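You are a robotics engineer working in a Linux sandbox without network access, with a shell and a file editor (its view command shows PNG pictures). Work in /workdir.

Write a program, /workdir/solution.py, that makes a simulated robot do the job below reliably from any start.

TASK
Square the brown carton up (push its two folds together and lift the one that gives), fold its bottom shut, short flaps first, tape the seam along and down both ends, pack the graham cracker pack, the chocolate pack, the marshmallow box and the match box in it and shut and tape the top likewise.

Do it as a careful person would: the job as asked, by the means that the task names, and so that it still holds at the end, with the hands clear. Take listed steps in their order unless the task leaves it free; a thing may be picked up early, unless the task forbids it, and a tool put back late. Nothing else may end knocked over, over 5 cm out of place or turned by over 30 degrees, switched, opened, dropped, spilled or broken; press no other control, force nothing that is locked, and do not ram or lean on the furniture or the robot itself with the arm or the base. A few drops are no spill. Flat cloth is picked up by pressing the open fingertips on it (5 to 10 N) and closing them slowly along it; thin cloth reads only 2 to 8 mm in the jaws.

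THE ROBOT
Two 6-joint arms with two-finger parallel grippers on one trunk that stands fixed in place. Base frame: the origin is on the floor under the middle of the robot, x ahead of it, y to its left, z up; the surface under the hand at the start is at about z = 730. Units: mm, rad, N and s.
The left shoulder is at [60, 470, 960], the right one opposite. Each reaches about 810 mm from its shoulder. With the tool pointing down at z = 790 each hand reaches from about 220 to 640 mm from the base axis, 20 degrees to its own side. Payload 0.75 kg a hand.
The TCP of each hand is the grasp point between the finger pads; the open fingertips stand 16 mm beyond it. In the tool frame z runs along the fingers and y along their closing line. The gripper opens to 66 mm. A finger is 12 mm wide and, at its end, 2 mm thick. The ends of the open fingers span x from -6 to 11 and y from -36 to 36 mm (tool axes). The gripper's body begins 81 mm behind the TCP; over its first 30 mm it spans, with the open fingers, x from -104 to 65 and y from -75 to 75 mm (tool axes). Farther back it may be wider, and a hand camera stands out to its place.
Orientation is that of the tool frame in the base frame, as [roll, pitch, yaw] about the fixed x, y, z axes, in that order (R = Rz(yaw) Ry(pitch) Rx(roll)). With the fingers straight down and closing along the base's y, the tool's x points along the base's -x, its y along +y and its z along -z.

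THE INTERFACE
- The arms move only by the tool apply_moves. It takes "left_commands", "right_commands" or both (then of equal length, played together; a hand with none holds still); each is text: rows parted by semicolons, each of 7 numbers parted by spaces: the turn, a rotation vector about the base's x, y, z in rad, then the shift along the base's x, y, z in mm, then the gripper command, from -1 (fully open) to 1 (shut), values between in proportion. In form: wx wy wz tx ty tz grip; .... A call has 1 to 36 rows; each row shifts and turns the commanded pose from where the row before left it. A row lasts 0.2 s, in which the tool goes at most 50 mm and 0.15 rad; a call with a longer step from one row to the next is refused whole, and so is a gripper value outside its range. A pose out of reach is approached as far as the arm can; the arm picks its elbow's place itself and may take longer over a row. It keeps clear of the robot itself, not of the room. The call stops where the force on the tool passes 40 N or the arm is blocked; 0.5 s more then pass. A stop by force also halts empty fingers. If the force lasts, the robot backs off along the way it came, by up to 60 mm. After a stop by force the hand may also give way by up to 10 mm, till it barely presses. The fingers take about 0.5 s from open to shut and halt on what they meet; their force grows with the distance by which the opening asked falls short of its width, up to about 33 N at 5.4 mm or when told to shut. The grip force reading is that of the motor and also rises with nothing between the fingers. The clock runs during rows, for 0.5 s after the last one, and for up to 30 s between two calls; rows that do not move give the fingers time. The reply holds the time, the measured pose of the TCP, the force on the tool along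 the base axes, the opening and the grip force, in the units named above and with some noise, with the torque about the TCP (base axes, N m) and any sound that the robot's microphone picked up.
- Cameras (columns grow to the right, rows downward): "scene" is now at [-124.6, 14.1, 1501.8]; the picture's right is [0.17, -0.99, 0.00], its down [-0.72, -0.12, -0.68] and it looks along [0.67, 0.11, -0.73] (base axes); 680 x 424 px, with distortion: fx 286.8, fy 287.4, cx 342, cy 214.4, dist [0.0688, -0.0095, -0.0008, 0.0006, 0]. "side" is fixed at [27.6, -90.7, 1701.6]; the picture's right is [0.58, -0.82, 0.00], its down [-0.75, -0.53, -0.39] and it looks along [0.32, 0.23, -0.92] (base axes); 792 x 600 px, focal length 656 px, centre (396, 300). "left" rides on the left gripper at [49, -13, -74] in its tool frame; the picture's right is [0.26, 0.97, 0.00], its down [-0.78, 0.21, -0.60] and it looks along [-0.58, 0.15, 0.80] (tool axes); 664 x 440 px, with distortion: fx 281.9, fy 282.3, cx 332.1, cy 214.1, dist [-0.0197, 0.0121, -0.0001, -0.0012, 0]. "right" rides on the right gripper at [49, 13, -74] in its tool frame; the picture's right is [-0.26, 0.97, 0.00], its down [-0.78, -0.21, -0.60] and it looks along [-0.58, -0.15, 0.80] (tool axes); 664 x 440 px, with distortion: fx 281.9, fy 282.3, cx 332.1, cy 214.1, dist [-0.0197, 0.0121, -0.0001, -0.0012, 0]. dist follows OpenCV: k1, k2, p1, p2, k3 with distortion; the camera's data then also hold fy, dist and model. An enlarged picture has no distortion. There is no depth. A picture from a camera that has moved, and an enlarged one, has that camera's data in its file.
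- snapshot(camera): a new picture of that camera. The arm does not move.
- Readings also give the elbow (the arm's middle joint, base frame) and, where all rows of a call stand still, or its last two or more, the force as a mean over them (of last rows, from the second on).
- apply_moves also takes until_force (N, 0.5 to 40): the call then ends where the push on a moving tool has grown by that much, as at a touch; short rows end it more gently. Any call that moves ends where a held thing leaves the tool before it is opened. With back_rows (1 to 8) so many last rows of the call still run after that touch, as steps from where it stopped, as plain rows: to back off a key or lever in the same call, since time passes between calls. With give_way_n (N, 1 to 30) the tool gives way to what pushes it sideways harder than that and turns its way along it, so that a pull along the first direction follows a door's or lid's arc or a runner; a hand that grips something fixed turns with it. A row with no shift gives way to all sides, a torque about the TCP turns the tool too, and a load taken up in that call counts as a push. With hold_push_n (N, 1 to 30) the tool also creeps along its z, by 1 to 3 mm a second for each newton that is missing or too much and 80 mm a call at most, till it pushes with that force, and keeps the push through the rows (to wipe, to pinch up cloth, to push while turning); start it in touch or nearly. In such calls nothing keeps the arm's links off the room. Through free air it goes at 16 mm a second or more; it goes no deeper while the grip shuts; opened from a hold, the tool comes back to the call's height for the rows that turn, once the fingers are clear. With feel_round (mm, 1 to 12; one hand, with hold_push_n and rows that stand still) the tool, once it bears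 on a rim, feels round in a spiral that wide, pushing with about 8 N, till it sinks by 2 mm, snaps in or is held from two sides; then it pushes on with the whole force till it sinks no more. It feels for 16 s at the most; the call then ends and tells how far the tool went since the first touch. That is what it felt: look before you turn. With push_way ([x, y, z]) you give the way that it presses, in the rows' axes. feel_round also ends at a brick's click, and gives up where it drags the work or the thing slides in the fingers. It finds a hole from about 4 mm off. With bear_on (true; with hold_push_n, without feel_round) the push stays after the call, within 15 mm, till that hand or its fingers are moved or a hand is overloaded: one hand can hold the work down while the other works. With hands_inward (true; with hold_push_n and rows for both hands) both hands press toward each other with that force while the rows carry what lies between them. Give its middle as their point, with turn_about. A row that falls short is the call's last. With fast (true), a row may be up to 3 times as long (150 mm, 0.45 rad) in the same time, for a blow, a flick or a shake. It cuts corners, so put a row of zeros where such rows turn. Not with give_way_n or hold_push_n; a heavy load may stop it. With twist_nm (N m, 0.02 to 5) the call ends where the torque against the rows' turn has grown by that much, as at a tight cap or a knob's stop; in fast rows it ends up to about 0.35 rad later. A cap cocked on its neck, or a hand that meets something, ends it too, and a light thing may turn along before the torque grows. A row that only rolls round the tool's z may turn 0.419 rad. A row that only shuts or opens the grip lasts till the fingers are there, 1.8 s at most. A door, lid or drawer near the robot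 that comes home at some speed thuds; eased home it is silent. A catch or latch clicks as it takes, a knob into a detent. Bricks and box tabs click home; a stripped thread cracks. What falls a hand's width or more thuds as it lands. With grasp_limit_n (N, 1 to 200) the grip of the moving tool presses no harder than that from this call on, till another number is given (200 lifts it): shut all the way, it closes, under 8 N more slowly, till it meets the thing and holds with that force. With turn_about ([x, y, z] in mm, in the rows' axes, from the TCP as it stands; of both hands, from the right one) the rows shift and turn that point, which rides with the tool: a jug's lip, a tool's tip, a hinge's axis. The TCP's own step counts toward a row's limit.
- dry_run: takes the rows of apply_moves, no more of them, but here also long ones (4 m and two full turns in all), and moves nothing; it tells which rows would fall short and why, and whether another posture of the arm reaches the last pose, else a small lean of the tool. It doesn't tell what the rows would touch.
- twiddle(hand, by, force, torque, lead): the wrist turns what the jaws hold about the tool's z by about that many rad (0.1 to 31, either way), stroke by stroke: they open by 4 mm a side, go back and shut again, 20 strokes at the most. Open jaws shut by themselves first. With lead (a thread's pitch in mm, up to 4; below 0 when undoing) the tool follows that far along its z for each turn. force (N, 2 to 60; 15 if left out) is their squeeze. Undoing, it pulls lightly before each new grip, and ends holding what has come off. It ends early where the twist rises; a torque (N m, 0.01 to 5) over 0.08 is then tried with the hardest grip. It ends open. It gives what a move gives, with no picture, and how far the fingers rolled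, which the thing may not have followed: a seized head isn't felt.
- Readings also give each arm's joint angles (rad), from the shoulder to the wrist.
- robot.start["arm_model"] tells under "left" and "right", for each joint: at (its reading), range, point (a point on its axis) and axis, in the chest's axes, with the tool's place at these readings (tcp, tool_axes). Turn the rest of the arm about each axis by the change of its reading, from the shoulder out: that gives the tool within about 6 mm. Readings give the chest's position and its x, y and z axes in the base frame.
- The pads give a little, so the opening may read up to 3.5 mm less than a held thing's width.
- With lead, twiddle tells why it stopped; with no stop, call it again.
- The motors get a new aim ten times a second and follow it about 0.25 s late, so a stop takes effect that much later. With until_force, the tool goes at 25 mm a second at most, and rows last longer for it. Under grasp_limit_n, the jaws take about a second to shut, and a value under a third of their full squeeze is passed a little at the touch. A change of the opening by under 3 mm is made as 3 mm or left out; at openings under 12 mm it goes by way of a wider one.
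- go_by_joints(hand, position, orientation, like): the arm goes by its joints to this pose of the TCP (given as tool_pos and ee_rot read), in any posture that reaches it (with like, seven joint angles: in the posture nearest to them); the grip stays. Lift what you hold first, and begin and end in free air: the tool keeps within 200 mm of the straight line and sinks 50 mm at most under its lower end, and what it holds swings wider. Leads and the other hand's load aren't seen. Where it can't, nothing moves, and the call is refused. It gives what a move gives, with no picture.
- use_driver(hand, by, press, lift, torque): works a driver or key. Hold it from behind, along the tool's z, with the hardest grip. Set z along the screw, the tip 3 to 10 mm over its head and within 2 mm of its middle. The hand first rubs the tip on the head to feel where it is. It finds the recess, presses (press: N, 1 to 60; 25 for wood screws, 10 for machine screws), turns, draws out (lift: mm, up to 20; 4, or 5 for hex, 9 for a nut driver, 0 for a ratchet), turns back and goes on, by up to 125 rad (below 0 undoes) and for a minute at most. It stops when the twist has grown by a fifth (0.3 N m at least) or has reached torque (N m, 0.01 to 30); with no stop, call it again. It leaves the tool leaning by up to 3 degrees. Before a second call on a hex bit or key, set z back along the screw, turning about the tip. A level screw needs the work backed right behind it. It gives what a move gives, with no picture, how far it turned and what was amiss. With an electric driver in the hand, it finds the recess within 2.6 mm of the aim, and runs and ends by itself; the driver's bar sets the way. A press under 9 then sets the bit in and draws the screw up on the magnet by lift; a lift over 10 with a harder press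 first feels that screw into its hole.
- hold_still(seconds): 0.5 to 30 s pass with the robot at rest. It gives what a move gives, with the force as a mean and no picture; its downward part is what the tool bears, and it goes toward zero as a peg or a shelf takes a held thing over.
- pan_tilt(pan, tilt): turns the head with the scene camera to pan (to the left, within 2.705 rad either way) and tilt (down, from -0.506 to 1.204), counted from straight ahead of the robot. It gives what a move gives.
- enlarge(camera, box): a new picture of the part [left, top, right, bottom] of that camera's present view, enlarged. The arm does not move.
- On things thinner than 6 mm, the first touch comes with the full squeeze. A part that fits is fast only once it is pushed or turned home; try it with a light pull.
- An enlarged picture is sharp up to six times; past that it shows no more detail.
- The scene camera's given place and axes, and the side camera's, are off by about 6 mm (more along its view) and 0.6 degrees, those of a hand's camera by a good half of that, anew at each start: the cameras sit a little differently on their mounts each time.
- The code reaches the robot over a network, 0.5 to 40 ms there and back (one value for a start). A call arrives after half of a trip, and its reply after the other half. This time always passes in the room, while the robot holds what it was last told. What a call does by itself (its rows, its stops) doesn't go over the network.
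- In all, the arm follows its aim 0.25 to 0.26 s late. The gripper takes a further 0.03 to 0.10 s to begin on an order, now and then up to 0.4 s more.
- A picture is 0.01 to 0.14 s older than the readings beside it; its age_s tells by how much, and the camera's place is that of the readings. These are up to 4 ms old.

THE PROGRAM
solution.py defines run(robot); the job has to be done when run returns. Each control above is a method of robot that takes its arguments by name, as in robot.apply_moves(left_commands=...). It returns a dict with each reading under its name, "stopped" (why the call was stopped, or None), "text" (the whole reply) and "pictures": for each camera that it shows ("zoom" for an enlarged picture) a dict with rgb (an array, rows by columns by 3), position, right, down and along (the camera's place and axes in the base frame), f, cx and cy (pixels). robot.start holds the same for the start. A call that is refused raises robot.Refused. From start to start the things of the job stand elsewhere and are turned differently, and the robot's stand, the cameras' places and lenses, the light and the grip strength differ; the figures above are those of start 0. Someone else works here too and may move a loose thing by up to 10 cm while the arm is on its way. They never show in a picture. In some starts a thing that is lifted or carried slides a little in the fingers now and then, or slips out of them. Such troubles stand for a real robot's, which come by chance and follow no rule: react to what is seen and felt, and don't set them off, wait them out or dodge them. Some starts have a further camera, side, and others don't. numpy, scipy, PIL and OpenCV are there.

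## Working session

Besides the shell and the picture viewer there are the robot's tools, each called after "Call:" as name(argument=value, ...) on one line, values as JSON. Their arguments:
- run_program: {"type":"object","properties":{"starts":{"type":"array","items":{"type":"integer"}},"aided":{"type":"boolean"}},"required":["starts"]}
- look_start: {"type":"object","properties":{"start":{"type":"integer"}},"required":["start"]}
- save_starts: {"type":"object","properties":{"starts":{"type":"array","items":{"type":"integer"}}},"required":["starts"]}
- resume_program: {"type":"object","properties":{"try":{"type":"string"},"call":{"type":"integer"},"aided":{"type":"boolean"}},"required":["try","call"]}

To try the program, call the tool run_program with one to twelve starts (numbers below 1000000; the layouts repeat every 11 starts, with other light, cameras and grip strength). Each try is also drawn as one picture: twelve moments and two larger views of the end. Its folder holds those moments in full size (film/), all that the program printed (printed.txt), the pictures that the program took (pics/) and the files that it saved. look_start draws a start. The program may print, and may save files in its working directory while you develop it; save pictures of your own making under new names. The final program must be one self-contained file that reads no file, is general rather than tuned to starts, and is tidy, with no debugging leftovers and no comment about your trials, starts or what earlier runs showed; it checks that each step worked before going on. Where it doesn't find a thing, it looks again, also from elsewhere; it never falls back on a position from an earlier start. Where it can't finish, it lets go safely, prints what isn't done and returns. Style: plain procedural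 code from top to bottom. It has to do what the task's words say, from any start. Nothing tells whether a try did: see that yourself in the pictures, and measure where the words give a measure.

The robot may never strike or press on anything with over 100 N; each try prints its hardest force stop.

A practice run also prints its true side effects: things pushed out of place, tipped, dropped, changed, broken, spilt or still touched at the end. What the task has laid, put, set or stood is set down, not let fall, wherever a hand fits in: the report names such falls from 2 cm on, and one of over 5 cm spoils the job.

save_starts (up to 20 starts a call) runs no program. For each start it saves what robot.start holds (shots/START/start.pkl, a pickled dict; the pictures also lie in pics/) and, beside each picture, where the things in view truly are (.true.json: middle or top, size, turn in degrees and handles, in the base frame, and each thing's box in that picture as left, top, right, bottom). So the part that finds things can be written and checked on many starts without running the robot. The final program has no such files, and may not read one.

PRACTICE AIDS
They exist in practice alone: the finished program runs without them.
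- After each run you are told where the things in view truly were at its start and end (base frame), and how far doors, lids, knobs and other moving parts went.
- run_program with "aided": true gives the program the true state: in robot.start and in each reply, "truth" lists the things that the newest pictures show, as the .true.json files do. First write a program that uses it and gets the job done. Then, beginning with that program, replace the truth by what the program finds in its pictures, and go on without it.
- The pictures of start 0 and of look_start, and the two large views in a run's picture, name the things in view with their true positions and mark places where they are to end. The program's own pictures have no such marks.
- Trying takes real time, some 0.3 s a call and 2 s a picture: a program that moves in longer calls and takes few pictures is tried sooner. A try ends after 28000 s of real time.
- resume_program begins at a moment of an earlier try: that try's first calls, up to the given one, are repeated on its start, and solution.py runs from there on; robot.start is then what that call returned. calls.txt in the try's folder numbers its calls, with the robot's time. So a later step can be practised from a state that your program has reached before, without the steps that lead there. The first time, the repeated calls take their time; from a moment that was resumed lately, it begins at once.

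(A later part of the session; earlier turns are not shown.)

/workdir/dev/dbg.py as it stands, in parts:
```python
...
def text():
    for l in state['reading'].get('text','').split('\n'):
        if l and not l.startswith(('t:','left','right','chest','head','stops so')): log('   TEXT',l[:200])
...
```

Call:
run_program(starts=[200,201,202,203,204,205,206,207,208,209,210,211], aided=false)

```text
start 200: the program ran to its end; ended at 1942 s after 1207 calls; force stops 0; side effects: none; picture: runs/122_start200/film.png
truly, at the start (base frame, mm): brown carton middle [439.0, -80.0, 732.0], turned -119.0 degrees; graham cracker pack middle [489.0, 311.0, 750.0], turned 13.0 degrees; brown carton inside top [400.0, -59.0, 813.0], turned -119.0 degrees; chocolate pack middle [403.0, 165.0, 743.0], turned -96.0 degrees; marshmallow box middle [642.0, 262.0, 751.0], turned 76.0 degrees; match box middle [525.0, 90.0, 743.0], turned -6.0 degrees; brown carton front bottom flap middle [359.0, -36.0, 732.0], turned to 0.0 degrees (shut 90.0, open 0.0); brown carton left bottom flap middle [379.0, -7.0, 738.0], turned to 0.0 degrees (shut 90.0, open 0.0); brown carton left wall middle [456.0, -49.0, 738.0], turned to 2.0 degrees (shut 90.0, open 0.0); brown carton back bottom flap middle [283.0, -177.0, 741.0], turned to 0.0 degrees (shut 90.0, open 0.0); brown carton back wall middle [363.0, -221.0, 741.0], turned to 178.0 degrees (shut 90.0, open 0.0); brown carton right bottom flap middle [269.0, -210.0, 735.0], turned to -0.0 degrees (shut 90.0, open 0.0); brown carton left top flap middle [533.0, -91.0, 738.0], turned to 0.0 degrees (shut 90.0, open 0.0); brown carton front top flap middle [519.0, -124.0, 732.0], turned to 0.0 degrees (shut 90.0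, open 0.0); brown carton back top flap middle [443.0, -264.0, 741.0], turned to 0.0 degrees (shut 90.0, open 0.0); leaflet middle [726.0, -72.0, 863.0], turned -96.0 degrees
truly, at the end (base frame, mm): brown carton middle [419.0, -44.0, 782.0], turned -11.0 degrees; graham cracker pack middle [406.0, -115.0, 753.0], turned -101.0 degrees; brown carton inside top [403.0, -124.0, 738.0], turned -11.0 degrees; chocolate pack middle [336.0, -117.0, 750.0], turned -103.0 degrees; marshmallow box middle [404.0, -120.0, 794.0], turned -102.0 degrees; match box middle [475.0, -132.0, 750.0], turned -102.0 degrees; red tape gun middle [462.0, -404.0, 759.0], turned 14.0 degrees; brown carton back wall middle [388.0, -205.0, 782.0], turned to 90.6 degrees (shut 90.0, open 0.0); brown carton back top flap middle [396.0, -165.0, 833.0], turned to 90.3 degrees (shut 90.0, open 0.0)
truly, parts that move: brown carton front bottom flap turns from 90 (shut) to 0 (open) degrees: 0 at the start, 0 to 90.3 on the way, 90 at the end; brown carton left bottom flap turns from 90 (shut) to 0 (open) degrees: 0 at the start, 0 to 143.1 on the way, 89.7 at the end; brown carton left wall turns from 90 (shut) to 0 (open) degrees: 2 at the start, 2 to 135 on the way, 89.4 at the end; brown carton back bottom flap turns from 90 (shut) to 0 (open) degrees: 0 at the start, -15.4 to 90.3 on the way, 90 at the end; brown carton back wall turns from 90 (shut) to 0 (open) degrees: 178 at the start, 45 to 178 on the way, 90.6 at the end; brown carton right bottom flap turns from 90 (shut) to 0 (open) degrees: -0 at the start, -0 to 142.1 on the way, 89.7 at the end; brown carton left top flap turns from 90 (shut) to 0 (open) degrees: 0 at the start, 0 to 142.5 on the way, 90 at the end; brown carton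 front top flap turns from 90 (shut) to 0 (open) degrees: 0 at the start, -86.8 to 90.3 on the way, 90.3 at the end
Taping again, as a part of the seam is bare.
The carton is packed, shut and taped.

start 201: the program ran to its end; ended at 1472 s after 924 calls; force stops 0; side effects: none; picture: runs/122_start201/film.png
truly, at the start (base frame, mm): brown carton middle [389.0, -9.0, 732.0], turned -66.0 degrees; graham cracker pack middle [323.0, 296.0, 750.0], turned -99.0 degrees; brown carton inside top [348.0, -27.0, 813.0], turned -66.0 degrees; chocolate pack middle [413.0, 215.0, 743.0], turned -90.0 degrees; marshmallow box middle [534.0, 270.0, 751.0], turned -111.0 degrees; match box middle [585.0, 124.0, 743.0], turned 83.0 degrees; brown carton left top flap middle [454.0, 59.0, 738.0], turned to 0.0 degrees (shut 90.0, open 0.0); brown carton left wall middle [374.0, 23.0, 738.0], turned to 2.0 degrees (shut 90.0, open 0.0); brown carton left bottom flap middle [295.0, -12.0, 738.0], turned to 0.0 degrees (shut 90.0, open 0.0); brown carton front top flap middle [472.0, 29.0, 732.0], turned to 0.0 degrees (shut 90.0, open 0.0); brown carton front bottom flap middle [305.0, -46.0, 732.0], turned to 0.0 degrees (shut 90.0, open 0.0); brown carton back bottom flap middle [371.0, -192.0, 741.0], turned to 0.0 degrees (shut 90.0, open 0.0); brown carton back wall middle [454.0, -155.0, 741.0], turned to 178.0 degrees (shut 90.0, open 0.0); brown carton back top flap middle [538.0, -117.0, 741.0], turned to 0.0 degrees (shut 90.0, open 0.0)
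truly, at the end (base frame, mm): brown carton middle [426.0, -40.0, 782.0], turned -11.0 degrees; graham cracker pack middle [415.0, -123.0, 753.0], turned -100.0 degrees; brown carton inside top [410.0, -120.0, 738.0], turned -11.0 degrees; chocolate pack middle [346.0, -112.0, 750.0], turned -100.0 degrees; marshmallow box middle [414.0, -123.0, 794.0], turned -99.0 degrees; match box middle [482.0, -134.0, 750.0], turned 77.0 degrees; brown carton back wall middle [397.0, -201.0, 782.0], turned to 91.3 degrees (shut 90.0, open 0.0); brown carton back top flap middle [405.0, -161.0, 833.0], turned to 90.3 degrees (shut 90.0, open 0.0)
truly, parts that move: brown carton left top flap turns from 90 (shut) to 0 (open) degrees: 0 at the start, 0 to 142.6 on the way, 90 at the end; brown carton left wall turns from 90 (shut) to 0 (open) degrees: 2 at the start, 2 to 135 on the way, 88.7 at the end; brown carton left bottom flap turns from 90 (shut) to 0 (open) degrees: 0 at the start, 0 to 144.1 on the way, 89.7 at the end; brown carton front top flap turns from 90 (shut) to 0 (open) degrees: 0 at the start, -90.4 to 90.3 on the way, 90.3 at the end; brown carton front bottom flap turns from 90 (shut) to 0 (open) degrees: 0 at the start, 0 to 90.3 on the way, 90 at the end; brown carton back bottom flap turns from 90 (shut) to 0 (open) degrees: 0 at the start, -14.7 to 90.3 on the way, 90 at the end; brown carton back wall turns from 90 (shut) to 0 (open) degrees: 178 at the start, 45 to 178 on the way, 91.3 at the end; brown carton back top flap turns from 90 (shut) to 0 (open) degrees: 0 at the start, -87.1 to 90.3 on the way, 90.3 at the end
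The carton is packed, shut and taped.

start 202: the program ran to its end; ended at 1461 s after 915 calls; force stops 0; side effects: none; picture: runs/122_start202/film.png
truly, at the start (base frame, mm): brown carton middle [400.0, -4.0, 732.0], turned -88.0 degrees; graham cracker pack middle [306.0, 280.0, 750.0], turned -117.0 degrees; brown carton inside top [355.0, -5.0, 813.0], turned -88.0 degrees; chocolate pack middle [407.0, 206.0, 743.0], turned -97.0 degrees; marshmallow box middle [530.0, 290.0, 751.0], turned 20.0 degrees; match box middle [576.0, 170.0, 743.0], turned 37.0 degrees; brown carton left bottom flap middle [311.0, 28.0, 738.0], turned to 0.0 degrees (shut 90.0, open 0.0); brown carton front bottom flap middle [309.0, -7.0, 732.0], turned to 0.0 degrees (shut 90.0, open 0.0); brown carton back bottom flap middle [315.0, -167.0, 741.0], turned to 0.0 degrees (shut 90.0, open 0.0); brown carton left wall middle [399.0, 31.0, 738.0], turned to 2.0 degrees (shut 90.0, open 0.0); brown carton back wall middle [406.0, -163.0, 741.0], turned to 178.0 degrees (shut 90.0, open 0.0); brown carton left top flap middle [486.0, 35.0, 738.0], turned to 0.0 degrees (shut 90.0, open 0.0); brown carton front top flap middle [491.0, 0.0, 732.0], turned to 0.0 degrees (shut 90.0, open 0.0); brown carton back top flap middle [498.0, -160.0, 741.0], turned to 0.0 degrees (shut 90.0, open 0.0)
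truly, at the end (base frame, mm): brown carton middle [405.0, -30.0, 782.0], turned -11.0 degrees; graham cracker pack middle [390.0, -117.0, 753.0], turned -101.0 degrees; brown carton inside top [389.0, -110.0, 738.0], turned -11.0 degrees; chocolate pack middle [321.0, -105.0, 750.0], turned -102.0 degrees; marshmallow box middle [391.0, -112.0, 794.0], turned -100.0 degrees; match box middle [461.0, -122.0, 750.0], turned -101.0 degrees; red tape gun middle [538.0, -438.0, 759.0], turned -3.0 degrees; brown carton back wall middle [374.0, -191.0, 782.0], turned to 90.2 degrees (shut 90.0, open 0.0)
truly, parts that move: brown carton left bottom flap turns from 90 (shut) to 0 (open) degrees: 0 at the start, 0 to 144.7 on the way, 89.7 at the end; brown carton front bottom flap turns from 90 (shut) to 0 (open) degrees: 0 at the start, 0 to 90.3 on the way, 90 at the end; brown carton back bottom flap turns from 90 (shut) to 0 (open) degrees: 0 at the start, -13.6 to 90.3 on the way, 90 at the end; brown carton left wall turns from 90 (shut) to 0 (open) degrees: 2 at the start, 2 to 135 on the way, 89.8 at the end; brown carton back wall turns from 90 (shut) to 0 (open) degrees: 178 at the start, 45 to 178 on the way, 90.2 at the end; brown carton left top flap turns from 90 (shut) to 0 (open) degrees: 0 at the start, 0 to 143.4 on the way, 90 at the end; brown carton front top flap turns from 90 (shut) to 0 (open) degrees: 0 at the start, -89.8 to 90.3 on the way, 90.3 at the end; brown carton back top flap turns from 90 (shut) to 0 (open) degrees: 0 at the start, -93.1 to 90.3 on the way, 90.3 at the end
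The carton is packed, shut and taped.

start 203: the program ran to its end; ended at 1534 s after 951 calls; force stops 0; side effects: none; picture: runs/122_start203/film.png
truly, at the start (base frame, mm): brown carton middle [420.0, 32.0, 732.0], turned -80.0 degrees; graham cracker pack middle [233.0, 279.0, 750.0], turned -79.0 degrees; brown carton inside top [376.0, 24.0, 813.0], turned -80.0 degrees; chocolate pack middle [334.0, 307.0, 743.0], turned -88.0 degrees; marshmallow box middle [490.0, 386.0, 751.0], turned -136.0 degrees; match box middle [454.0, 224.0, 743.0], turned 7.0 degrees; brown carton back bottom flap middle [359.0, -142.0, 741.0], turned to 0.0 degrees (shut 90.0, open 0.0); brown carton front bottom flap middle [330.0, 15.0, 732.0], turned to 0.0 degrees (shut 90.0, open 0.0); brown carton left bottom flap middle [328.0, 51.0, 738.0], turned to 0.0 degrees (shut 90.0, open 0.0); brown carton back wall middle [449.0, -125.0, 741.0], turned to 178.0 degrees (shut 90.0, open 0.0); brown carton left wall middle [414.0, 66.0, 738.0], turned to 2.0 degrees (shut 90.0, open 0.0); brown carton back top flap middle [539.0, -109.0, 741.0], turned to 0.0 degrees (shut 90.0, open 0.0); brown carton front top flap middle [510.0, 49.0, 732.0], turned to 0.0 degrees (shut 90.0, open 0.0); brown carton left top flap middle [500.0, 82.0, 738.0], turned to 0.0 degrees (shut 90.0, open 0.0); red tape gun middle [438.0, -366.0, 759.0], turned 33.0 degrees; leaflet middle [742.0, -72.0, 863.0], turned -95.0 degrees
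truly, at the end (base frame, mm): brown carton middle [416.0, -30.0, 782.0], turned -10.0 degrees; graham cracker pack middle [403.0, -116.0, 753.0], turned -99.0 degrees; brown carton inside top [402.0, -110.0, 738.0], turned -10.0 degrees; chocolate pack middle [337.0, -98.0, 750.0], turned -99.0 degrees; marshmallow box middle [403.0, -114.0, 794.0], turned -100.0 degrees; match box middle [473.0, -126.0, 750.0], turned -100.0 degrees; red tape gun middle [440.0, -365.0, 759.0], turned 33.0 degrees; brown carton back wall middle [389.0, -191.0, 782.0], turned to 90.6 degrees (shut 90.0, open 0.0); brown carton back top flap middle [396.0, -151.0, 833.0], turned to 90.3 degrees (shut 90.0, open 0.0)
truly, parts that move: brown carton back bottom flap turns from 90 (shut) to 0 (open) degrees: 0 at the start, -14.4 to 90.3 on the way, 90 at the end; brown carton front bottom flap turns from 90 (shut) to 0 (open) degrees: 0 at the start, 0 to 90.3 on the way, 90 at the end; brown carton left bottom flap turns from 90 (shut) to 0 (open) degrees: 0 at the start, 0 to 144.3 on the way, 89.7 at the end; brown carton back wall turns from 90 (shut) to 0 (open) degrees: 178 at the start, 45 to 178 on the way, 90.6 at the end; brown carton left wall turns from 90 (shut) to 0 (open) degrees: 2 at the start, 2 to 135 on the way, 89.3 at the end; brown carton back top flap turns from 90 (shut) to 0 (open) degrees: 0 at the start, -91.1 to 90.3 on the way, 90.3 at the end; brown carton front top flap turns from 90 (shut) to 0 (open) degrees: 0 at the start, -91.5 to 90.3 on the way, 90.3 at the end; brown carton left top flap turns from 90 (shut) to 0 (open) degrees: 0 at the start, 0 to 143.3 on the way, 90 at the end
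The carton is packed, shut and taped.
Going after the tape gun, as the tape gun is not in sight.
Going after the tape gun, as the tape gun is not in sight.

start 204: the program ran to its end; ended at 1448 s after 913 calls; force stops 0; side effects: none; picture: runs/122_start204/film.png
truly, at the start (base frame, mm): brown carton middle [388.0, 40.0, 732.0], turned -88.0 degrees; graham cracker pack middle [253.0, 255.0, 750.0], turned -87.0 degrees; brown carton inside top [344.0, 39.0, 813.0], turned -88.0 degrees; chocolate pack middle [344.0, 247.0, 743.0], turned -94.0 degrees; marshmallow box middle [470.0, 338.0, 751.0], turned -94.0 degrees; match box middle [576.0, 254.0, 743.0], turned 98.0 degrees; brown carton front bottom flap middle [297.0, 38.0, 732.0], turned to 0.0 degrees (shut 90.0, open 0.0); brown carton left bottom flap middle [300.0, 73.0, 738.0], turned to 0.0 degrees (shut 90.0, open 0.0); brown carton left wall middle [387.0, 75.0, 738.0], turned to 2.0 degrees (shut 90.0, open 0.0); brown carton back bottom flap middle [302.0, -122.0, 741.0], turned to 0.0 degrees (shut 90.0, open 0.0); brown carton back wall middle [393.0, -120.0, 741.0], turned to 178.0 degrees (shut 90.0, open 0.0); brown carton left top flap middle [475.0, 78.0, 738.0], turned to 0.0 degrees (shut 90.0, open 0.0); brown carton front top flap middle [480.0, 43.0, 732.0], turned to 0.0 degrees (shut 90.0, open 0.0); brown carton back top flap middle [484.0, -117.0, 741.0], turned to 0.0 degrees (shut 90.0, open 0.0); red tape gun middle [417.0, -351.0, 759.0], turned 33.0 degrees
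truly, at the end (base frame, mm): brown carton middle [420.0, -52.0, 782.0], turned -11.0 degrees; graham cracker pack middle [406.0, -135.0, 753.0], turned -101.0 degrees; chocolate pack middle [340.0, -119.0, 750.0], turned -101.0 degrees; marshmallow box middle [406.0, -132.0, 794.0], turned -101.0 degrees; match box middle [475.0, -138.0, 750.0], turned 76.0 degrees; red tape gun middle [417.0, -350.0, 759.0], turned 32.0 degrees; brown carton back wall middle [389.0, -213.0, 782.0], turned to 90.4 degrees (shut 90.0, open 0.0); brown carton back top flap middle [397.0, -173.0, 833.0], turned to 90.3 degrees (shut 90.0, open 0.0)
truly, parts that move: brown carton front bottom flap turns from 90 (shut) to 0 (open) degrees: 0 at the start, -0.1 to 90.3 on the way, 90 at the end; brown carton left bottom flap turns from 90 (shut) to 0 (open) degrees: 0 at the start, 0 to 143.9 on the way, 89.7 at the end; brown carton left wall turns from 90 (shut) to 0 (open) degrees: 2 at the start, 2 to 135 on the way, 89.6 at the end; brown carton back bottom flap turns from 90 (shut) to 0 (open) degrees: 0 at the start, -15 to 90.3 on the way, 90 at the end; brown carton back wall turns from 90 (shut) to 0 (open) degrees: 178 at the start, 45 to 178 on the way, 90.4 at the end; brown carton left top flap turns from 90 (shut) to 0 (open) degrees: 0 at the start, 0 to 143.4 on the way, 90 at the end; brown carton front top flap turns from 90 (shut) to 0 (open) degrees: 0 at the start, -93.4 to 90.3 on the way, 90.3 at the end; brown carton back top flap turns from 90 (shut) to 0 (open) degrees: 0 at the start, -91.8 to 90.3 on the way, 90.3 at the end
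Trying again, as the match box slipped from the fingers.
The carton is packed, shut and taped.

start 205: the program ran to its end; ended at 1420 s after 892 calls; force stops 0; side effects: none; picture: runs/122_start205/film.png
truly, at the start (base frame, mm): brown carton middle [434.0, 16.0, 732.0], turned -99.0 degrees; graham cracker pack middle [288.0, 284.0, 750.0], turned -83.0 degrees; brown carton inside top [390.0, 23.0, 813.0], turned -99.0 degrees; chocolate pack middle [395.0, 224.0, 743.0], turned -94.0 degrees; marshmallow box middle [477.0, 292.0, 751.0], turned 84.0 degrees; match box middle [597.0, 215.0, 743.0], turned 84.0 degrees; brown carton front bottom flap middle [343.0, 31.0, 732.0], turned to 0.0 degrees (shut 90.0, open 0.0); brown carton back bottom flap middle [318.0, -127.0, 741.0], turned to 0.0 degrees (shut 90.0, open 0.0); brown carton left bottom flap middle [353.0, 65.0, 738.0], turned to 0.0 degrees (shut 90.0, open 0.0); brown carton back wall middle [408.0, -142.0, 741.0], turned to 178.0 degrees (shut 90.0, open 0.0); brown carton left wall middle [439.0, 51.0, 738.0], turned to 2.0 degrees (shut 90.0, open 0.0); brown carton right bottom flap middle [316.0, -162.0, 735.0], turned to -0.0 degrees (shut 90.0, open 0.0); brown carton front top flap middle [524.0, 2.0, 732.0], turned to 0.0 degrees (shut 90.0, open 0.0); brown carton back top flap middle [498.0, -156.0, 741.0], turned to 0.0 degrees (shut 90.0, open 0.0); brown carton left top flap middle [525.0, 37.0, 738.0], turned to 0.0 degrees (shut 90.0, open 0.0); leaflet middle [767.0, 36.0, 863.0], turned -97.0 degrees
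truly, at the end (base frame, mm): brown carton middle [411.0, -36.0, 782.0], turned -12.0 degrees; graham cracker pack middle [394.0, -120.0, 753.0], turned -102.0 degrees; brown carton inside top [394.0, -116.0, 738.0], turned -12.0 degrees; chocolate pack middle [328.0, -110.0, 750.0], turned -103.0 degrees; marshmallow box middle [394.0, -126.0, 794.0], turned 78.0 degrees; match box middle [464.0, -141.0, 750.0], turned 78.0 degrees; red tape gun middle [495.0, -417.0, 759.0], turned 5.0 degrees; brown carton back wall middle [378.0, -196.0, 782.0], turned to 90.1 degrees (shut 90.0, open 0.0)
truly, parts that move: brown carton front bottom flap turns from 90 (shut) to 0 (open) degrees: 0 at the start, 0 to 90.3 on the way, 90 at the end; brown carton back bottom flap turns from 90 (shut) to 0 (open) degrees: 0 at the start, -14.5 to 90.3 on the way, 90 at the end; brown carton left bottom flap turns from 90 (shut) to 0 (open) degrees: 0 at the start, 0 to 143.3 on the way, 89.7 at the end; brown carton back wall turns from 90 (shut) to 0 (open) degrees: 178 at the start, 45 to 178 on the way, 90.1 at the end; brown carton left wall turns from 90 (shut) to 0 (open) degrees: 2 at the start, 2 to 135 on the way, 89.9 at the end; brown carton right bottom flap turns from 90 (shut) to 0 (open) degrees: -0 at the start, -0 to 144.1 on the way, 89.7 at the end; brown carton front top flap turns from 90 (shut) to 0 (open) degrees: 0 at the start, -92.1 to 90.3 on the way, 90.2 at the end; brown carton back top flap turns from 90 (shut) to 0 (open) degrees: 0 at the start, -90.6 to 90.3 on the way, 90.3 at the end
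The carton is packed, shut and taped.

start 206: the program ran to its end; ended at 1360 s after 842 calls; force stops 0; side effects: none; picture: runs/122_start206/film.png
truly, at the start (base frame, mm): brown carton middle [370.0, 19.0, 732.0], turned -68.0 degrees; graham cracker pack middle [284.0, 259.0, 750.0], turned -86.0 degrees; brown carton inside top [329.0, 2.0, 813.0], turned -68.0 degrees; chocolate pack middle [372.0, 323.0, 743.0], turned -87.0 degrees; marshmallow box middle [504.0, 303.0, 751.0], turned -97.0 degrees; match box middle [601.0, 321.0, 743.0], turned -47.0 degrees; brown carton front bottom flap middle [286.0, -16.0, 732.0], turned to 0.0 degrees (shut 90.0, open 0.0); brown carton back bottom flap middle [347.0, -164.0, 741.0], turned to 0.0 degrees (shut 90.0, open 0.0); brown carton back wall middle [431.0, -129.0, 741.0], turned to 178.0 degrees (shut 90.0, open 0.0); brown carton left bottom flap middle [276.0, 18.0, 738.0], turned to 0.0 degrees (shut 90.0, open 0.0); brown carton left wall middle [357.0, 51.0, 738.0], turned to 2.0 degrees (shut 90.0, open 0.0); brown carton front top flap middle [455.0, 54.0, 732.0], turned to 0.0 degrees (shut 90.0, open 0.0); brown carton back top flap middle [516.0, -94.0, 741.0], turned to 0.0 degrees (shut 90.0, open 0.0); brown carton left top flap middle [438.0, 85.0, 738.0], turned to 0.0 degrees (shut 90.0, open 0.0); red tape gun middle [414.0, -388.0, 759.0], turned -8.0 degrees; leaflet middle [756.0, -81.0, 863.0], turned -103.0 degrees
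truly, at the end (base frame, mm): brown carton middle [414.0, -38.0, 782.0], turned -11.0 degrees; graham cracker pack middle [400.0, -118.0, 753.0], turned -100.0 degrees; brown carton inside top [399.0, -118.0, 738.0], turned -11.0 degrees; chocolate pack middle [337.0, -96.0, 750.0], turned -101.0 degrees; marshmallow box middle [401.0, -117.0, 794.0], turned -100.0 degrees; match box middle [470.0, -120.0, 750.0], turned -102.0 degrees; red tape gun middle [411.0, -385.0, 759.0], turned -7.0 degrees
truly, parts that move: brown carton front bottom flap turns from 90 (shut) to 0 (open) degrees: 0 at the start, -0.8 to 90.3 on the way, 90 at the end; brown carton back bottom flap turns from 90 (shut) to 0 (open) degrees: 0 at the start, -14 to 90.3 on the way, 90 at the end; brown carton back wall turns from 90 (shut) to 0 (open) degrees: 178 at the start, 45 to 178 on the way, 90.3 at the end; brown carton left bottom flap turns from 90 (shut) to 0 (open) degrees: 0 at the start, 0 to 143.6 on the way, 89.7 at the end; brown carton left wall turns from 90 (shut) to 0 (open) degrees: 2 at the start, 2 to 135 on the way, 89.7 at the end; brown carton front top flap turns from 90 (shut) to 0 (open) degrees: 0 at the start, -94.4 to 90.3 on the way, 90.3 at the end; brown carton back top flap turns from 90 (shut) to 0 (open) degrees: 0 at the start, -93.2 to 90.3 on the way, 90.3 at the end; brown carton left top flap turns from 90 (shut) to 0 (open) degrees: 0 at the start, 0 to 142.9 on the way, 90 at the end
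The carton is packed, shut and taped.

start 207: the program ran to its end; ended at 1490 s after 945 calls; force stops 0; side effects: none; picture: runs/122_start207/film.png
truly, at the start (base frame, mm): brown carton middle [338.0, 14.0, 732.0], turned -93.0 degrees; graham cracker pack middle [296.0, 313.0, 750.0], turned 79.0 degrees; brown carton inside top [294.0, 17.0, 813.0], turned -93.0 degrees; chocolate pack middle [377.0, 244.0, 743.0], turned -89.0 degrees; marshmallow box middle [545.0, 270.0, 751.0], turned -63.0 degrees; match box middle [540.0, 73.0, 743.0], turned 76.0 degrees; brown carton back bottom flap middle [238.0, -140.0, 741.0], turned to 0.0 degrees (shut 90.0, open 0.0); brown carton back wall middle [329.0, -146.0, 741.0], turned to 178.0 degrees (shut 90.0, open 0.0); brown carton front bottom flap middle [247.0, 19.0, 732.0], turned to 0.0 degrees (shut 90.0, open 0.0); brown carton left bottom flap middle [253.0, 54.0, 738.0], turned to 0.0 degrees (shut 90.0, open 0.0); brown carton left wall middle [340.0, 49.0, 738.0], turned to 2.0 degrees (shut 90.0, open 0.0); brown carton right bottom flap middle [240.0, -175.0, 735.0], turned to -0.0 degrees (shut 90.0, open 0.0); brown carton right wall middle [327.0, -181.0, 735.0], turned to 2.0 degrees (shut 90.0, open 0.0); brown carton back top flap middle [420.0, -151.0, 741.0], turned to 0.0 degrees (shut 90.0, open 0.0); brown carton front top flap middle [430.0, 9.0, 732.0], turned to 0.0 degrees (shut 90.0, open 0.0); brown carton left top flap middle [428.0, 44.0, 738.0], turned to 0.0 degrees (shut 90.0, open 0.0)
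truly, at the end (base frame, mm): brown carton middle [414.0, -37.0, 782.0], turned -11.0 degrees; graham cracker pack middle [399.0, -127.0, 753.0], turned 79.0 degrees; brown carton inside top [398.0, -117.0, 738.0], turned -11.0 degrees; chocolate pack middle [334.0, -110.0, 750.0], turned -100.0 degrees; marshmallow box middle [401.0, -113.0, 794.0], turned -101.0 degrees; match box middle [466.0, -142.0, 750.0], turned 80.0 degrees; red tape gun middle [510.0, -471.0, 759.0], turned 7.0 degrees; brown carton back wall middle [380.0, -197.0, 782.0], turned to 89.4 degrees (shut 90.0, open 0.0); brown carton back top flap middle [388.0, -157.0, 833.0], turned to 90.3 degrees (shut 90.0, open 0.0)
truly, parts that move: brown carton back bottom flap turns from 90 (shut) to 0 (open) degrees: 0 at the start, -15.2 to 90.3 on the way, 90 at the end; brown carton back wall turns from 90 (shut) to 0 (open) degrees: 178 at the start, 45 to 178 on the way, 89.4 at the end; brown carton front bottom flap turns from 90 (shut) to 0 (open) degrees: 0 at the start, 0 to 90.3 on the way, 90 at the end; brown carton left bottom flap turns from 90 (shut) to 0 (open) degrees: 0 at the start, 0 to 143.6 on the way, 89.7 at the end; brown carton left wall turns from 90 (shut) to 0 (open) degrees: 2 at the start, 2 to 135 on the way, 90.6 at the end; brown carton right bottom flap turns from 90 (shut) to 0 (open) degrees: -0 at the start, -0 to 143.3 on the way, 89.7 at the end; brown carton right wall turns from 90 (shut) to 0 (open) degrees: 2 at the start, 2 to 135 on the way, 90.6 at the end; brown carton back top flap turns from 90 (shut) to 0 (open) degrees: 0 at the start, -91.7 to 90.3 on the way, 90.3 at the end
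Trying again, as the marshmallow box slipped from the fingers.
The carton is packed, shut and taped.

start 208: the program ran to its end; ended at 1420 s after 889 calls; force stops 0; side effects: none; picture: runs/122_start208/film.png
truly, at the start (base frame, mm): brown carton middle [460.0, 10.0, 732.0], turned -90.0 degrees; graham cracker pack middle [320.0, 268.0, 750.0], turned 77.0 degrees; brown carton inside top [415.0, 10.0, 813.0], turned -90.0 degrees; chocolate pack middle [426.0, 298.0, 743.0], turned 97.0 degrees; marshmallow box middle [516.0, 245.0, 751.0], turned -89.0 degrees; match box middle [670.0, 260.0, 743.0], turned 36.0 degrees; brown carton front bottom flap middle [369.0, 10.0, 732.0], turned to 0.0 degrees (shut 90.0, open 0.0); brown carton left bottom flap middle [373.0, 45.0, 738.0], turned to 0.0 degrees (shut 90.0, open 0.0); brown carton back bottom flap middle [369.0, -150.0, 741.0], turned to 0.0 degrees (shut 90.0, open 0.0); brown carton left wall middle [460.0, 45.0, 738.0], turned to 2.0 degrees (shut 90.0, open 0.0); brown carton right bottom flap middle [373.0, -185.0, 735.0], turned to -0.0 degrees (shut 90.0, open 0.0); brown carton back wall middle [460.0, -150.0, 741.0], turned to 178.0 degrees (shut 90.0, open 0.0); brown carton left top flap middle [547.0, 45.0, 738.0], turned to 0.0 degrees (shut 90.0, open 0.0); brown carton front top flap middle [551.0, 10.0, 732.0], turned to 0.0 degrees (shut 90.0, open 0.0); brown carton back top flap middle [551.0, -150.0, 741.0], turned to 0.0 degrees (shut 90.0, open 0.0)
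truly, at the end (base frame, mm): brown carton middle [414.0, -42.0, 782.0], turned -11.0 degrees; graham cracker pack middle [402.0, -126.0, 753.0], turned 79.0 degrees; brown carton inside top [398.0, -122.0, 738.0], turned -11.0 degrees; chocolate pack middle [336.0, -104.0, 750.0], turned 79.0 degrees; marshmallow box middle [402.0, -128.0, 794.0], turned -101.0 degrees; match box middle [475.0, -129.0, 750.0], turned -103.0 degrees; red tape gun middle [474.0, -416.0, 759.0], turned 10.0 degrees; brown carton back wall middle [384.0, -203.0, 782.0], turned to 90.7 degrees (shut 90.0, open 0.0); brown carton back top flap middle [392.0, -163.0, 833.0], turned to 90.3 degrees (shut 90.0, open 0.0)
truly, parts that move: brown carton front bottom flap turns from 90 (shut) to 0 (open) degrees: 0 at the start, -0.8 to 90.3 on the way, 90 at the end; brown carton left bottom flap turns from 90 (shut) to 0 (open) degrees: 0 at the start, 0 to 144.2 on the way, 89.7 at the end; brown carton back bottom flap turns from 90 (shut) to 0 (open) degrees: 0 at the start, -13.4 to 90.3 on the way, 90 at the end; brown carton left wall turns from 90 (shut) to 0 (open) degrees: 2 at the start, 2 to 135 on the way, 89.3 at the end; brown carton right bottom flap turns from 90 (shut) to 0 (open) degrees: -0 at the start, -0 to 142.9 on the way, 89.7 at the end; brown carton back wall turns from 90 (shut) to 0 (open) degrees: 178 at the start, 45 to 178 on the way, 90.7 at the end; brown carton left top flap turns from 90 (shut) to 0 (open) degrees: 0 at the start, 0 to 142.7 on the way, 90 at the end; brown carton front top flap turns from 90 (shut) to 0 (open) degrees: 0 at the start, -89.9 to 90.3 on the way, 90.3 at the end
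The carton is packed, shut and taped.

start 209: the program ran to its end; ended at 1509 s after 961 calls; force stops 0; side effects: none; picture: runs/122_start209/film.png
truly, at the start (base frame, mm): brown carton middle [384.0, -29.0, 732.0], turned -94.0 degrees; graham cracker pack middle [295.0, 337.0, 750.0], turned -72.0 degrees; brown carton inside top [340.0, -26.0, 813.0], turned -94.0 degrees; chocolate pack middle [383.0, 172.0, 743.0], turned -79.0 degrees; marshmallow box middle [476.0, 308.0, 751.0], turned -150.0 degrees; match box middle [539.0, 140.0, 743.0], turned 140.0 degrees; brown carton left bottom flap middle [299.0, 12.0, 738.0], turned to 0.0 degrees (shut 90.0, open 0.0); brown carton front bottom flap middle [293.0, -23.0, 732.0], turned to 0.0 degrees (shut 90.0, open 0.0); brown carton left wall middle [386.0, 6.0, 738.0], turned to 2.0 degrees (shut 90.0, open 0.0); brown carton back bottom flap middle [282.0, -182.0, 741.0], turned to 0.0 degrees (shut 90.0, open 0.0); brown carton back wall middle [373.0, -188.0, 741.0], turned to 178.0 degrees (shut 90.0, open 0.0); brown carton left top flap middle [474.0, 0.0, 738.0], turned to 0.0 degrees (shut 90.0, open 0.0); brown carton front top flap middle [475.0, -35.0, 732.0], turned to 0.0 degrees (shut 90.0, open 0.0); brown carton back top flap middle [464.0, -195.0, 741.0], turned to 0.0 degrees (shut 90.0, open 0.0)
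truly, at the end (base frame, mm): brown carton middle [412.0, -42.0, 782.0], turned -12.0 degrees; graham cracker pack middle [396.0, -124.0, 753.0], turned -102.0 degrees; brown carton inside top [395.0, -121.0, 738.0], turned -12.0 degrees; chocolate pack middle [330.0, -110.0, 750.0], turned -104.0 degrees; marshmallow box middle [398.0, -120.0, 794.0], turned 78.0 degrees; match box middle [470.0, -134.0, 750.0], turned 78.0 degrees; red tape gun middle [475.0, -448.0, 759.0], turned 17.0 degrees
truly, parts that move: brown carton left bottom flap turns from 90 (shut) to 0 (open) degrees: 0 at the start, 0 to 143.7 on the way, 89.7 at the end; brown carton front bottom flap turns from 90 (shut) to 0 (open) degrees: 0 at the start, 0 to 90.3 on the way, 90 at the end; brown carton left wall turns from 90 (shut) to 0 (open) degrees: 2 at the start, 2 to 135 on the way, 89.5 at the end; brown carton back bottom flap turns from 90 (shut) to 0 (open) degrees: 0 at the start, -15.2 to 90.3 on the way, 90 at the end; brown carton back wall turns from 90 (shut) to 0 (open) degrees: 178 at the start, 45 to 178 on the way, 90.5 at the end; brown carton left top flap turns from 90 (shut) to 0 (open) degrees: 0 at the start, 0 to 143.3 on the way, 90 at the end; brown carton front top flap turns from 90 (shut) to 0 (open) degrees: 0 at the start, -89.8 to 90.3 on the way, 90.3 at the end; brown carton back top flap turns from 90 (shut) to 0 (open) degrees: 0 at the start, -91.1 to 90.3 on the way, 90.3 at the end
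Trying again, as the match box did not get to its place.
The carton is packed, shut and taped.

start 210: the program ran to its end; ended at 1479 s after 957 calls; force stops 0; side effects: none; picture: runs/122_start210/film.png
truly, at the start (base frame, mm): brown carton middle [377.0, 23.0, 732.0], turned -57.0 degrees; graham cracker pack middle [358.0, 307.0, 750.0], turned 100.0 degrees; brown carton inside top [339.0, -1.0, 813.0], turned -57.0 degrees; chocolate pack middle [549.0, 248.0, 743.0], turned -86.0 degrees; marshmallow box middle [448.0, 300.0, 751.0], turned -83.0 degrees; match box middle [658.0, 205.0, 743.0], turned 140.0 degrees; brown carton left top flap middle [431.0, 100.0, 738.0], turned to 0.0 degrees (shut 90.0, open 0.0); brown carton left wall middle [358.0, 53.0, 738.0], turned to 2.0 degrees (shut 90.0, open 0.0); brown carton left bottom flap middle [284.0, 5.0, 738.0], turned to 0.0 degrees (shut 90.0, open 0.0); brown carton front top flap middle [453.0, 73.0, 732.0], turned to 0.0 degrees (shut 90.0, open 0.0); brown carton front bottom flap middle [300.0, -26.0, 732.0], turned to 0.0 degrees (shut 90.0, open 0.0); brown carton back bottom flap middle [387.0, -161.0, 741.0], turned to 0.0 degrees (shut 90.0, open 0.0); brown carton back wall middle [463.0, -111.0, 741.0], turned to 178.0 degrees (shut 90.0, open 0.0); brown carton back top flap middle [540.0, -62.0, 741.0], turned to 0.0 degrees (shut 90.0, open 0.0); brown carton right top flap middle [556.0, -93.0, 735.0], turned to -0.0 degrees (shut 90.0, open 0.0)
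truly, at the end (base frame, mm): brown carton middle [412.0, -35.0, 782.0], turned -11.0 degrees; graham cracker pack middle [397.0, -120.0, 753.0], turned 80.0 degrees; brown carton inside top [397.0, -116.0, 738.0], turned -11.0 degrees; chocolate pack middle [330.0, -96.0, 750.0], turned -101.0 degrees; marshmallow box middle [396.0, -115.0, 794.0], turned -99.0 degrees; match box middle [467.0, -131.0, 750.0], turned 80.0 degrees; red tape gun middle [410.0, -367.0, 759.0], turned 14.0 degrees; brown carton back wall middle [381.0, -196.0, 782.0], turned to 89.7 degrees (shut 90.0, open 0.0)
truly, parts that move: brown carton left top flap turns from 90 (shut) to 0 (open) degrees: 0 at the start, 0 to 143.4 on the way, 90 at the end; brown carton left wall turns from 90 (shut) to 0 (open) degrees: 2 at the start, 2 to 135 on the way, 90.3 at the end; brown carton left bottom flap turns from 90 (shut) to 0 (open) degrees: 0 at the start, 0 to 143.2 on the way, 89.7 at the end; brown carton front top flap turns from 90 (shut) to 0 (open) degrees: 0 at the start, -92.9 to 90.3 on the way, 90.3 at the end; brown carton front bottom flap turns from 90 (shut) to 0 (open) degrees: 0 at the start, 0 to 90.3 on the way, 90 at the end; brown carton back bottom flap turns from 90 (shut) to 0 (open) degrees: 0 at the start, -13.9 to 90.3 on the way, 90 at the end; brown carton back wall turns from 90 (shut) to 0 (open) degrees: 178 at the start, 45 to 178 on the way, 89.7 at the end; brown carton back top flap turns from 90 (shut) to 0 (open) degrees: 0 at the start, -94 to 90.3 on the way, 90.3 at the end
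The carton is packed, shut and taped.

start 211: the program ran to its end; ended at 1571 s after 994 calls; force stops 0; side effects: none; picture: runs/122_start211/film.png
truly, at the start (base frame, mm): brown carton middle [439.0, -80.0, 732.0], turned -119.0 degrees; graham cracker pack middle [489.0, 311.0, 750.0], turned 13.0 degrees; brown carton inside top [400.0, -59.0, 813.0], turned -119.0 degrees; chocolate pack middle [403.0, 165.0, 743.0], turned -96.0 degrees; marshmallow box middle [642.0, 262.0, 751.0], turned 76.0 degrees; match box middle [525.0, 90.0, 743.0], turned -6.0 degrees; brown carton back bottom flap middle [283.0, -177.0, 741.0], turned to 0.0 degrees (shut 90.0, open 0.0); brown carton front bottom flap middle [359.0, -36.0, 732.0], turned to 0.0 degrees (shut 90.0, open 0.0); brown carton left bottom flap middle [379.0, -7.0, 738.0], turned to 0.0 degrees (shut 90.0, open 0.0); brown carton back wall middle [363.0, -221.0, 741.0], turned to 178.0 degrees (shut 90.0, open 0.0); brown carton left wall middle [456.0, -49.0, 738.0], turned to 2.0 degrees (shut 90.0, open 0.0); brown carton right bottom flap middle [269.0, -210.0, 735.0], turned to -0.0 degrees (shut 90.0, open 0.0); brown carton back top flap middle [443.0, -264.0, 741.0], turned to 0.0 degrees (shut 90.0, open 0.0); brown carton front top flap middle [519.0, -124.0, 732.0], turned to 0.0 degrees (shut 90.0, open 0.0); brown carton left top flap middle [533.0, -91.0, 738.0], turned to 0.0 degrees (shut 90.0, open 0.0); red tape gun middle [464.0, -404.0, 759.0], turned 14.0 degrees
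truly, at the end (base frame, mm): brown carton middle [412.0, -37.0, 782.0], turned -11.0 degrees; graham cracker pack middle [399.0, -112.0, 753.0], turned -101.0 degrees; brown carton inside top [396.0, -117.0, 738.0], turned -11.0 degrees; chocolate pack middle [329.0, -108.0, 750.0], turned -103.0 degrees; marshmallow box middle [398.0, -115.0, 794.0], turned -101.0 degrees; match box middle [469.0, -124.0, 750.0], turned -101.0 degrees; red tape gun middle [461.0, -405.0, 759.0], turned 15.0 degrees; brown carton back wall middle [381.0, -197.0, 782.0], turned to 90.2 degrees (shut 90.0, open 0.0)
truly, parts that move: brown carton back bottom flap turns from 90 (shut) to 0 (open) degrees: 0 at the start, -15 to 90.3 on the way, 90 at the end; brown carton front bottom flap turns from 90 (shut) to 0 (open) degrees: 0 at the start, 0 to 90.3 on the way, 90 at the end; brown carton left bottom flap turns from 90 (shut) to 0 (open) degrees: 0 at the start, 0 to 143.8 on the way, 89.7 at the end; brown carton back wall turns from 90 (shut) to 0 (open) degrees: 178 at the start, 45 to 178 on the way, 90.2 at the end; brown carton left wall turns from 90 (shut) to 0 (open) degrees: 2 at the start, 2 to 135 on the way, 89.8 at the end; brown carton right bottom flap turns from 90 (shut) to 0 (open) degrees: -0 at the start, -0 to 142.7 on the way, 89.7 at the end; brown carton back top flap turns from 90 (shut) to 0 (open) degrees: 0 at the start, -93 to 90.3 on the way, 90.3 at the end; brown carton front top flap turns from 90 (shut) to 0 (open) degrees: 0 at the start, -89.5 to 90.3 on the way, 90.3 at the end
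Trying again, as the chocolate pack slipped from the fingers.
The carton is packed, shut and taped.
```

```bash
cd /workdir && cmp solution.py dev/final_122.py && echo same && for d in runs/122_*; do echo "== $d: $(tr '\n' '|' < $d/printed.txt)"; done; ls runs/122_start203 runs/122_start203/film; tail -70 runs/122_start203/calls.txt | cut -c1-150
```

```text
same
== runs/122_start200: Taping again, as a part of the seam is bare.|The carton is packed, shut and taped.|
== runs/122_start201: The carton is packed, shut and taped.|
== runs/122_start202: The carton is packed, shut and taped.|
== runs/122_start203: The carton is packed, shut and taped.|Going after the tape gun, as the tape gun is not in sight.|Going after the tape gun, as the tape gun is not in sight.|
== runs/122_start204: Trying again, as the match box slipped from the fingers.|The carton is packed, shut and taped.|
== runs/122_start205: The carton is packed, shut and taped.|
== runs/122_start206: The carton is packed, shut and taped.|
== runs/122_start207: Trying again, as the marshmallow box slipped from the fingers.|The carton is packed, shut and taped.|
== runs/122_start208: The carton is packed, shut and taped.|
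== runs/122_start209: Trying again, as the match box did not get to its place.|The carton is packed, shut and taped.|
== runs/122_start210: The carton is packed, shut and taped.|
== runs/122_start211: Trying again, as the chocolate pack slipped from the fingers.|The carton is packed, shut and taped.|
runs/122_start203:
calls.txt
film
film.png
pics
printed.txt
solution.py

runs/122_start203/film:
00_0s.png
01_54s.png
02_94s.png
03_163s.png
04_226s.png
05_363s.png
06_518s.png
07_762s.png
08_891s.png
09_1098s.png
10_1284s.png
11_1534s.png
882 1417.2 s apply_moves
883 1417.9 s apply_moves
884 1418.6 s apply_moves
885 1419.3 s apply_moves
886 1420.0 s apply_moves
887 1420.8 s apply_moves
888 1421.5 s apply_moves
889 1426.8 s apply_moves
890 1427.8 s apply_moves
891 1428.9 s apply_moves
892 1430.7 s apply_moves
893 1434.2 s apply_moves
894 1434.2 s enlarge
895 1434.3 s enlarge
896 1436.9 s apply_moves
897 1436.9 s enlarge
898 1439.5 s apply_moves
899 1440.2 s apply_moves
900 1440.2 s enlarge
901 1440.3 s enlarge
902 1442.7 s apply_moves
903 1442.7 s enlarge
904 1445.0 s apply_moves
905 1451.1 s apply_moves
906 1451.1 s enlarge
907 1455.1 s apply_moves
908 1459.3 s apply_moves
909 1459.3 s enlarge
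910 1463.4 s apply_moves
911 1471.1 s apply_moves
912 1472.1 s apply_moves
913 1472.8 s apply_moves
914 1473.7 s apply_moves
915 1474.4 s apply_moves
916 1475.1 s apply_moves
917 1475.8 s apply_moves
918 1478.0 s apply_moves
919 1481.7 s apply_moves
920 1486.8 s apply_moves
921 1487.7 s apply_moves
922 1489.4 s apply_moves
923 1490.1 s apply_moves
924 1491.9 s apply_moves
925 1495.0 s apply_moves
926 1495.0 s enlarge
927 1496.0 s apply_moves
928 1500.4 s apply_moves
929 1500.4 s enlarge
930 1501.9 s apply_moves
931 1502.6 s apply_moves
932 1503.3 s apply_moves
933 1504.1 s apply_moves
934 1504.1 s enlarge
935 1505.3 s apply_moves
936 1506.0 s apply_moves
937 1506.8 s apply_moves
938 1507.5 s apply_moves
939 1508.2 s apply_moves
940 1508.9 s apply_moves
941 1509.8 s apply_moves
942 1510.7 s apply_moves
943 1511.7 s apply_moves
944 1512.4 s apply_moves
945 1513.3 s apply_moves
946 1521.0 s apply_moves
947 1528.8 s apply_moves
948 1529.7 s apply_moves
949 1531.4 s apply_moves
950 1534.3 s apply_moves
951 1534.3 s enlarge
```

View /workdir/runs/122_start203/film.png

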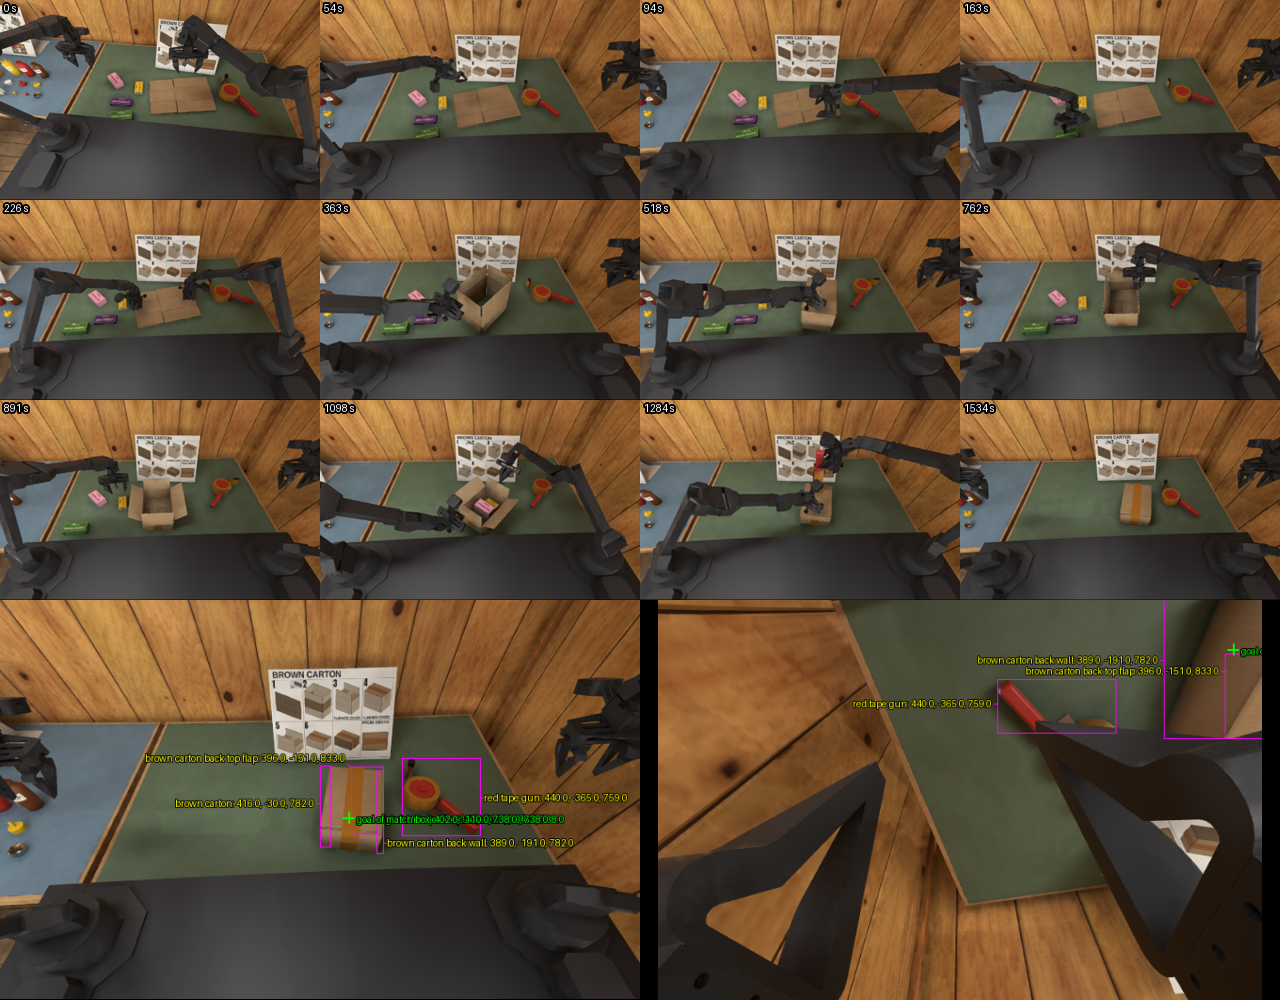

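```bash
cd /workdir && ls runs/122_start203/pics | grep png | sort -n | tail -22 | tr '\n' ' '; sed -n 835,896p runs/122_start203/calls.txt | awk '{printf "%s:%s:%s ",$1,$2,substr($4,1,3)}'; python3 - <<'E'
from PIL import Image, ImageDraw
import glob,os
fs=sorted(glob.glob('runs/122_start203/pics/*.png'),key=lambda f:int(os.path.basename(f).split('_')[0]))[-16:]
W,H=400,260
im=Image.new('RGB',(4*W,4*H))
for i,f in enumerate(fs):
    a=Image.open(f).convert('RGB').resize((W,H)); ImageDraw.Draw(a).text((4,4),os.path.basename(f),fill='yellow'); im.paste(a,(i%4*W,i//4*H))
im.save('dev/m_203.png')
E
```

```text
907_zoom.png 909_zoom.png 912_zoom.png 913_zoom.png 915_zoom.png 918_zoom.png 919_zoom.png 921_zoom.png 924_zoom.png 927_zoom.png 954_zoom.png 955_zoom.png 957_zoom.png 960_zoom.png 961_zoom.png 963_zoom.png 966_zoom.png 969_zoom.png 986_zoom.png 989_zoom.png 995_zoom.png 1012_zoom.png 835:1327.5:app 836:1331.3:app 837:1335.6:app 838:1336.7:app 839:1341.9:app 840:1342.6:app 841:1348.4:app 842:1349.2:go_ 843:1349.9:go_ 844:1351.1:app 845:1352.8:app 846:1356.8:app 847:1356.8:enl 848:1357.0:enl 849:1362.0:app 850:1362.0:enl 851:1367.0:app 852:1367.7:app 853:1367.7:enl 854:1367.8:enl 855:1370.4:app 856:1370.4:enl 857:1373.0:app 858:1373.7:app 859:1373.7:enl 860:1373.8:enl 861:1376.2:app 862:1376.2:enl 863:1378.5:app 864:1385.4:app 865:1385.4:enl 866:1389.9:app 867:1394.5:app 868:1394.5:enl 869:1399.1:app 870:1404.3:app 871:1409.0:app 872:1409.9:app 873:1410.7:app 874:1411.4:app 875:1412.1:app 876:1412.8:app 877:1413.5:app 878:1414.3:app 879:1415.0:app 880:1415.8:app 881:1416.5:app 882:1417.2:app 883:1417.9:app 884:1418.6:app 885:1419.3:app 886:1420.0:app 887:1420.8:app 888:1421.5:app 889:1426.8:app 890:1427.8:app 891:1428.9:app 892:1430.7:app 893:1434.2:app 894:1434.2:enl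 895:1434.3:enl 896:1436.9:app 
```

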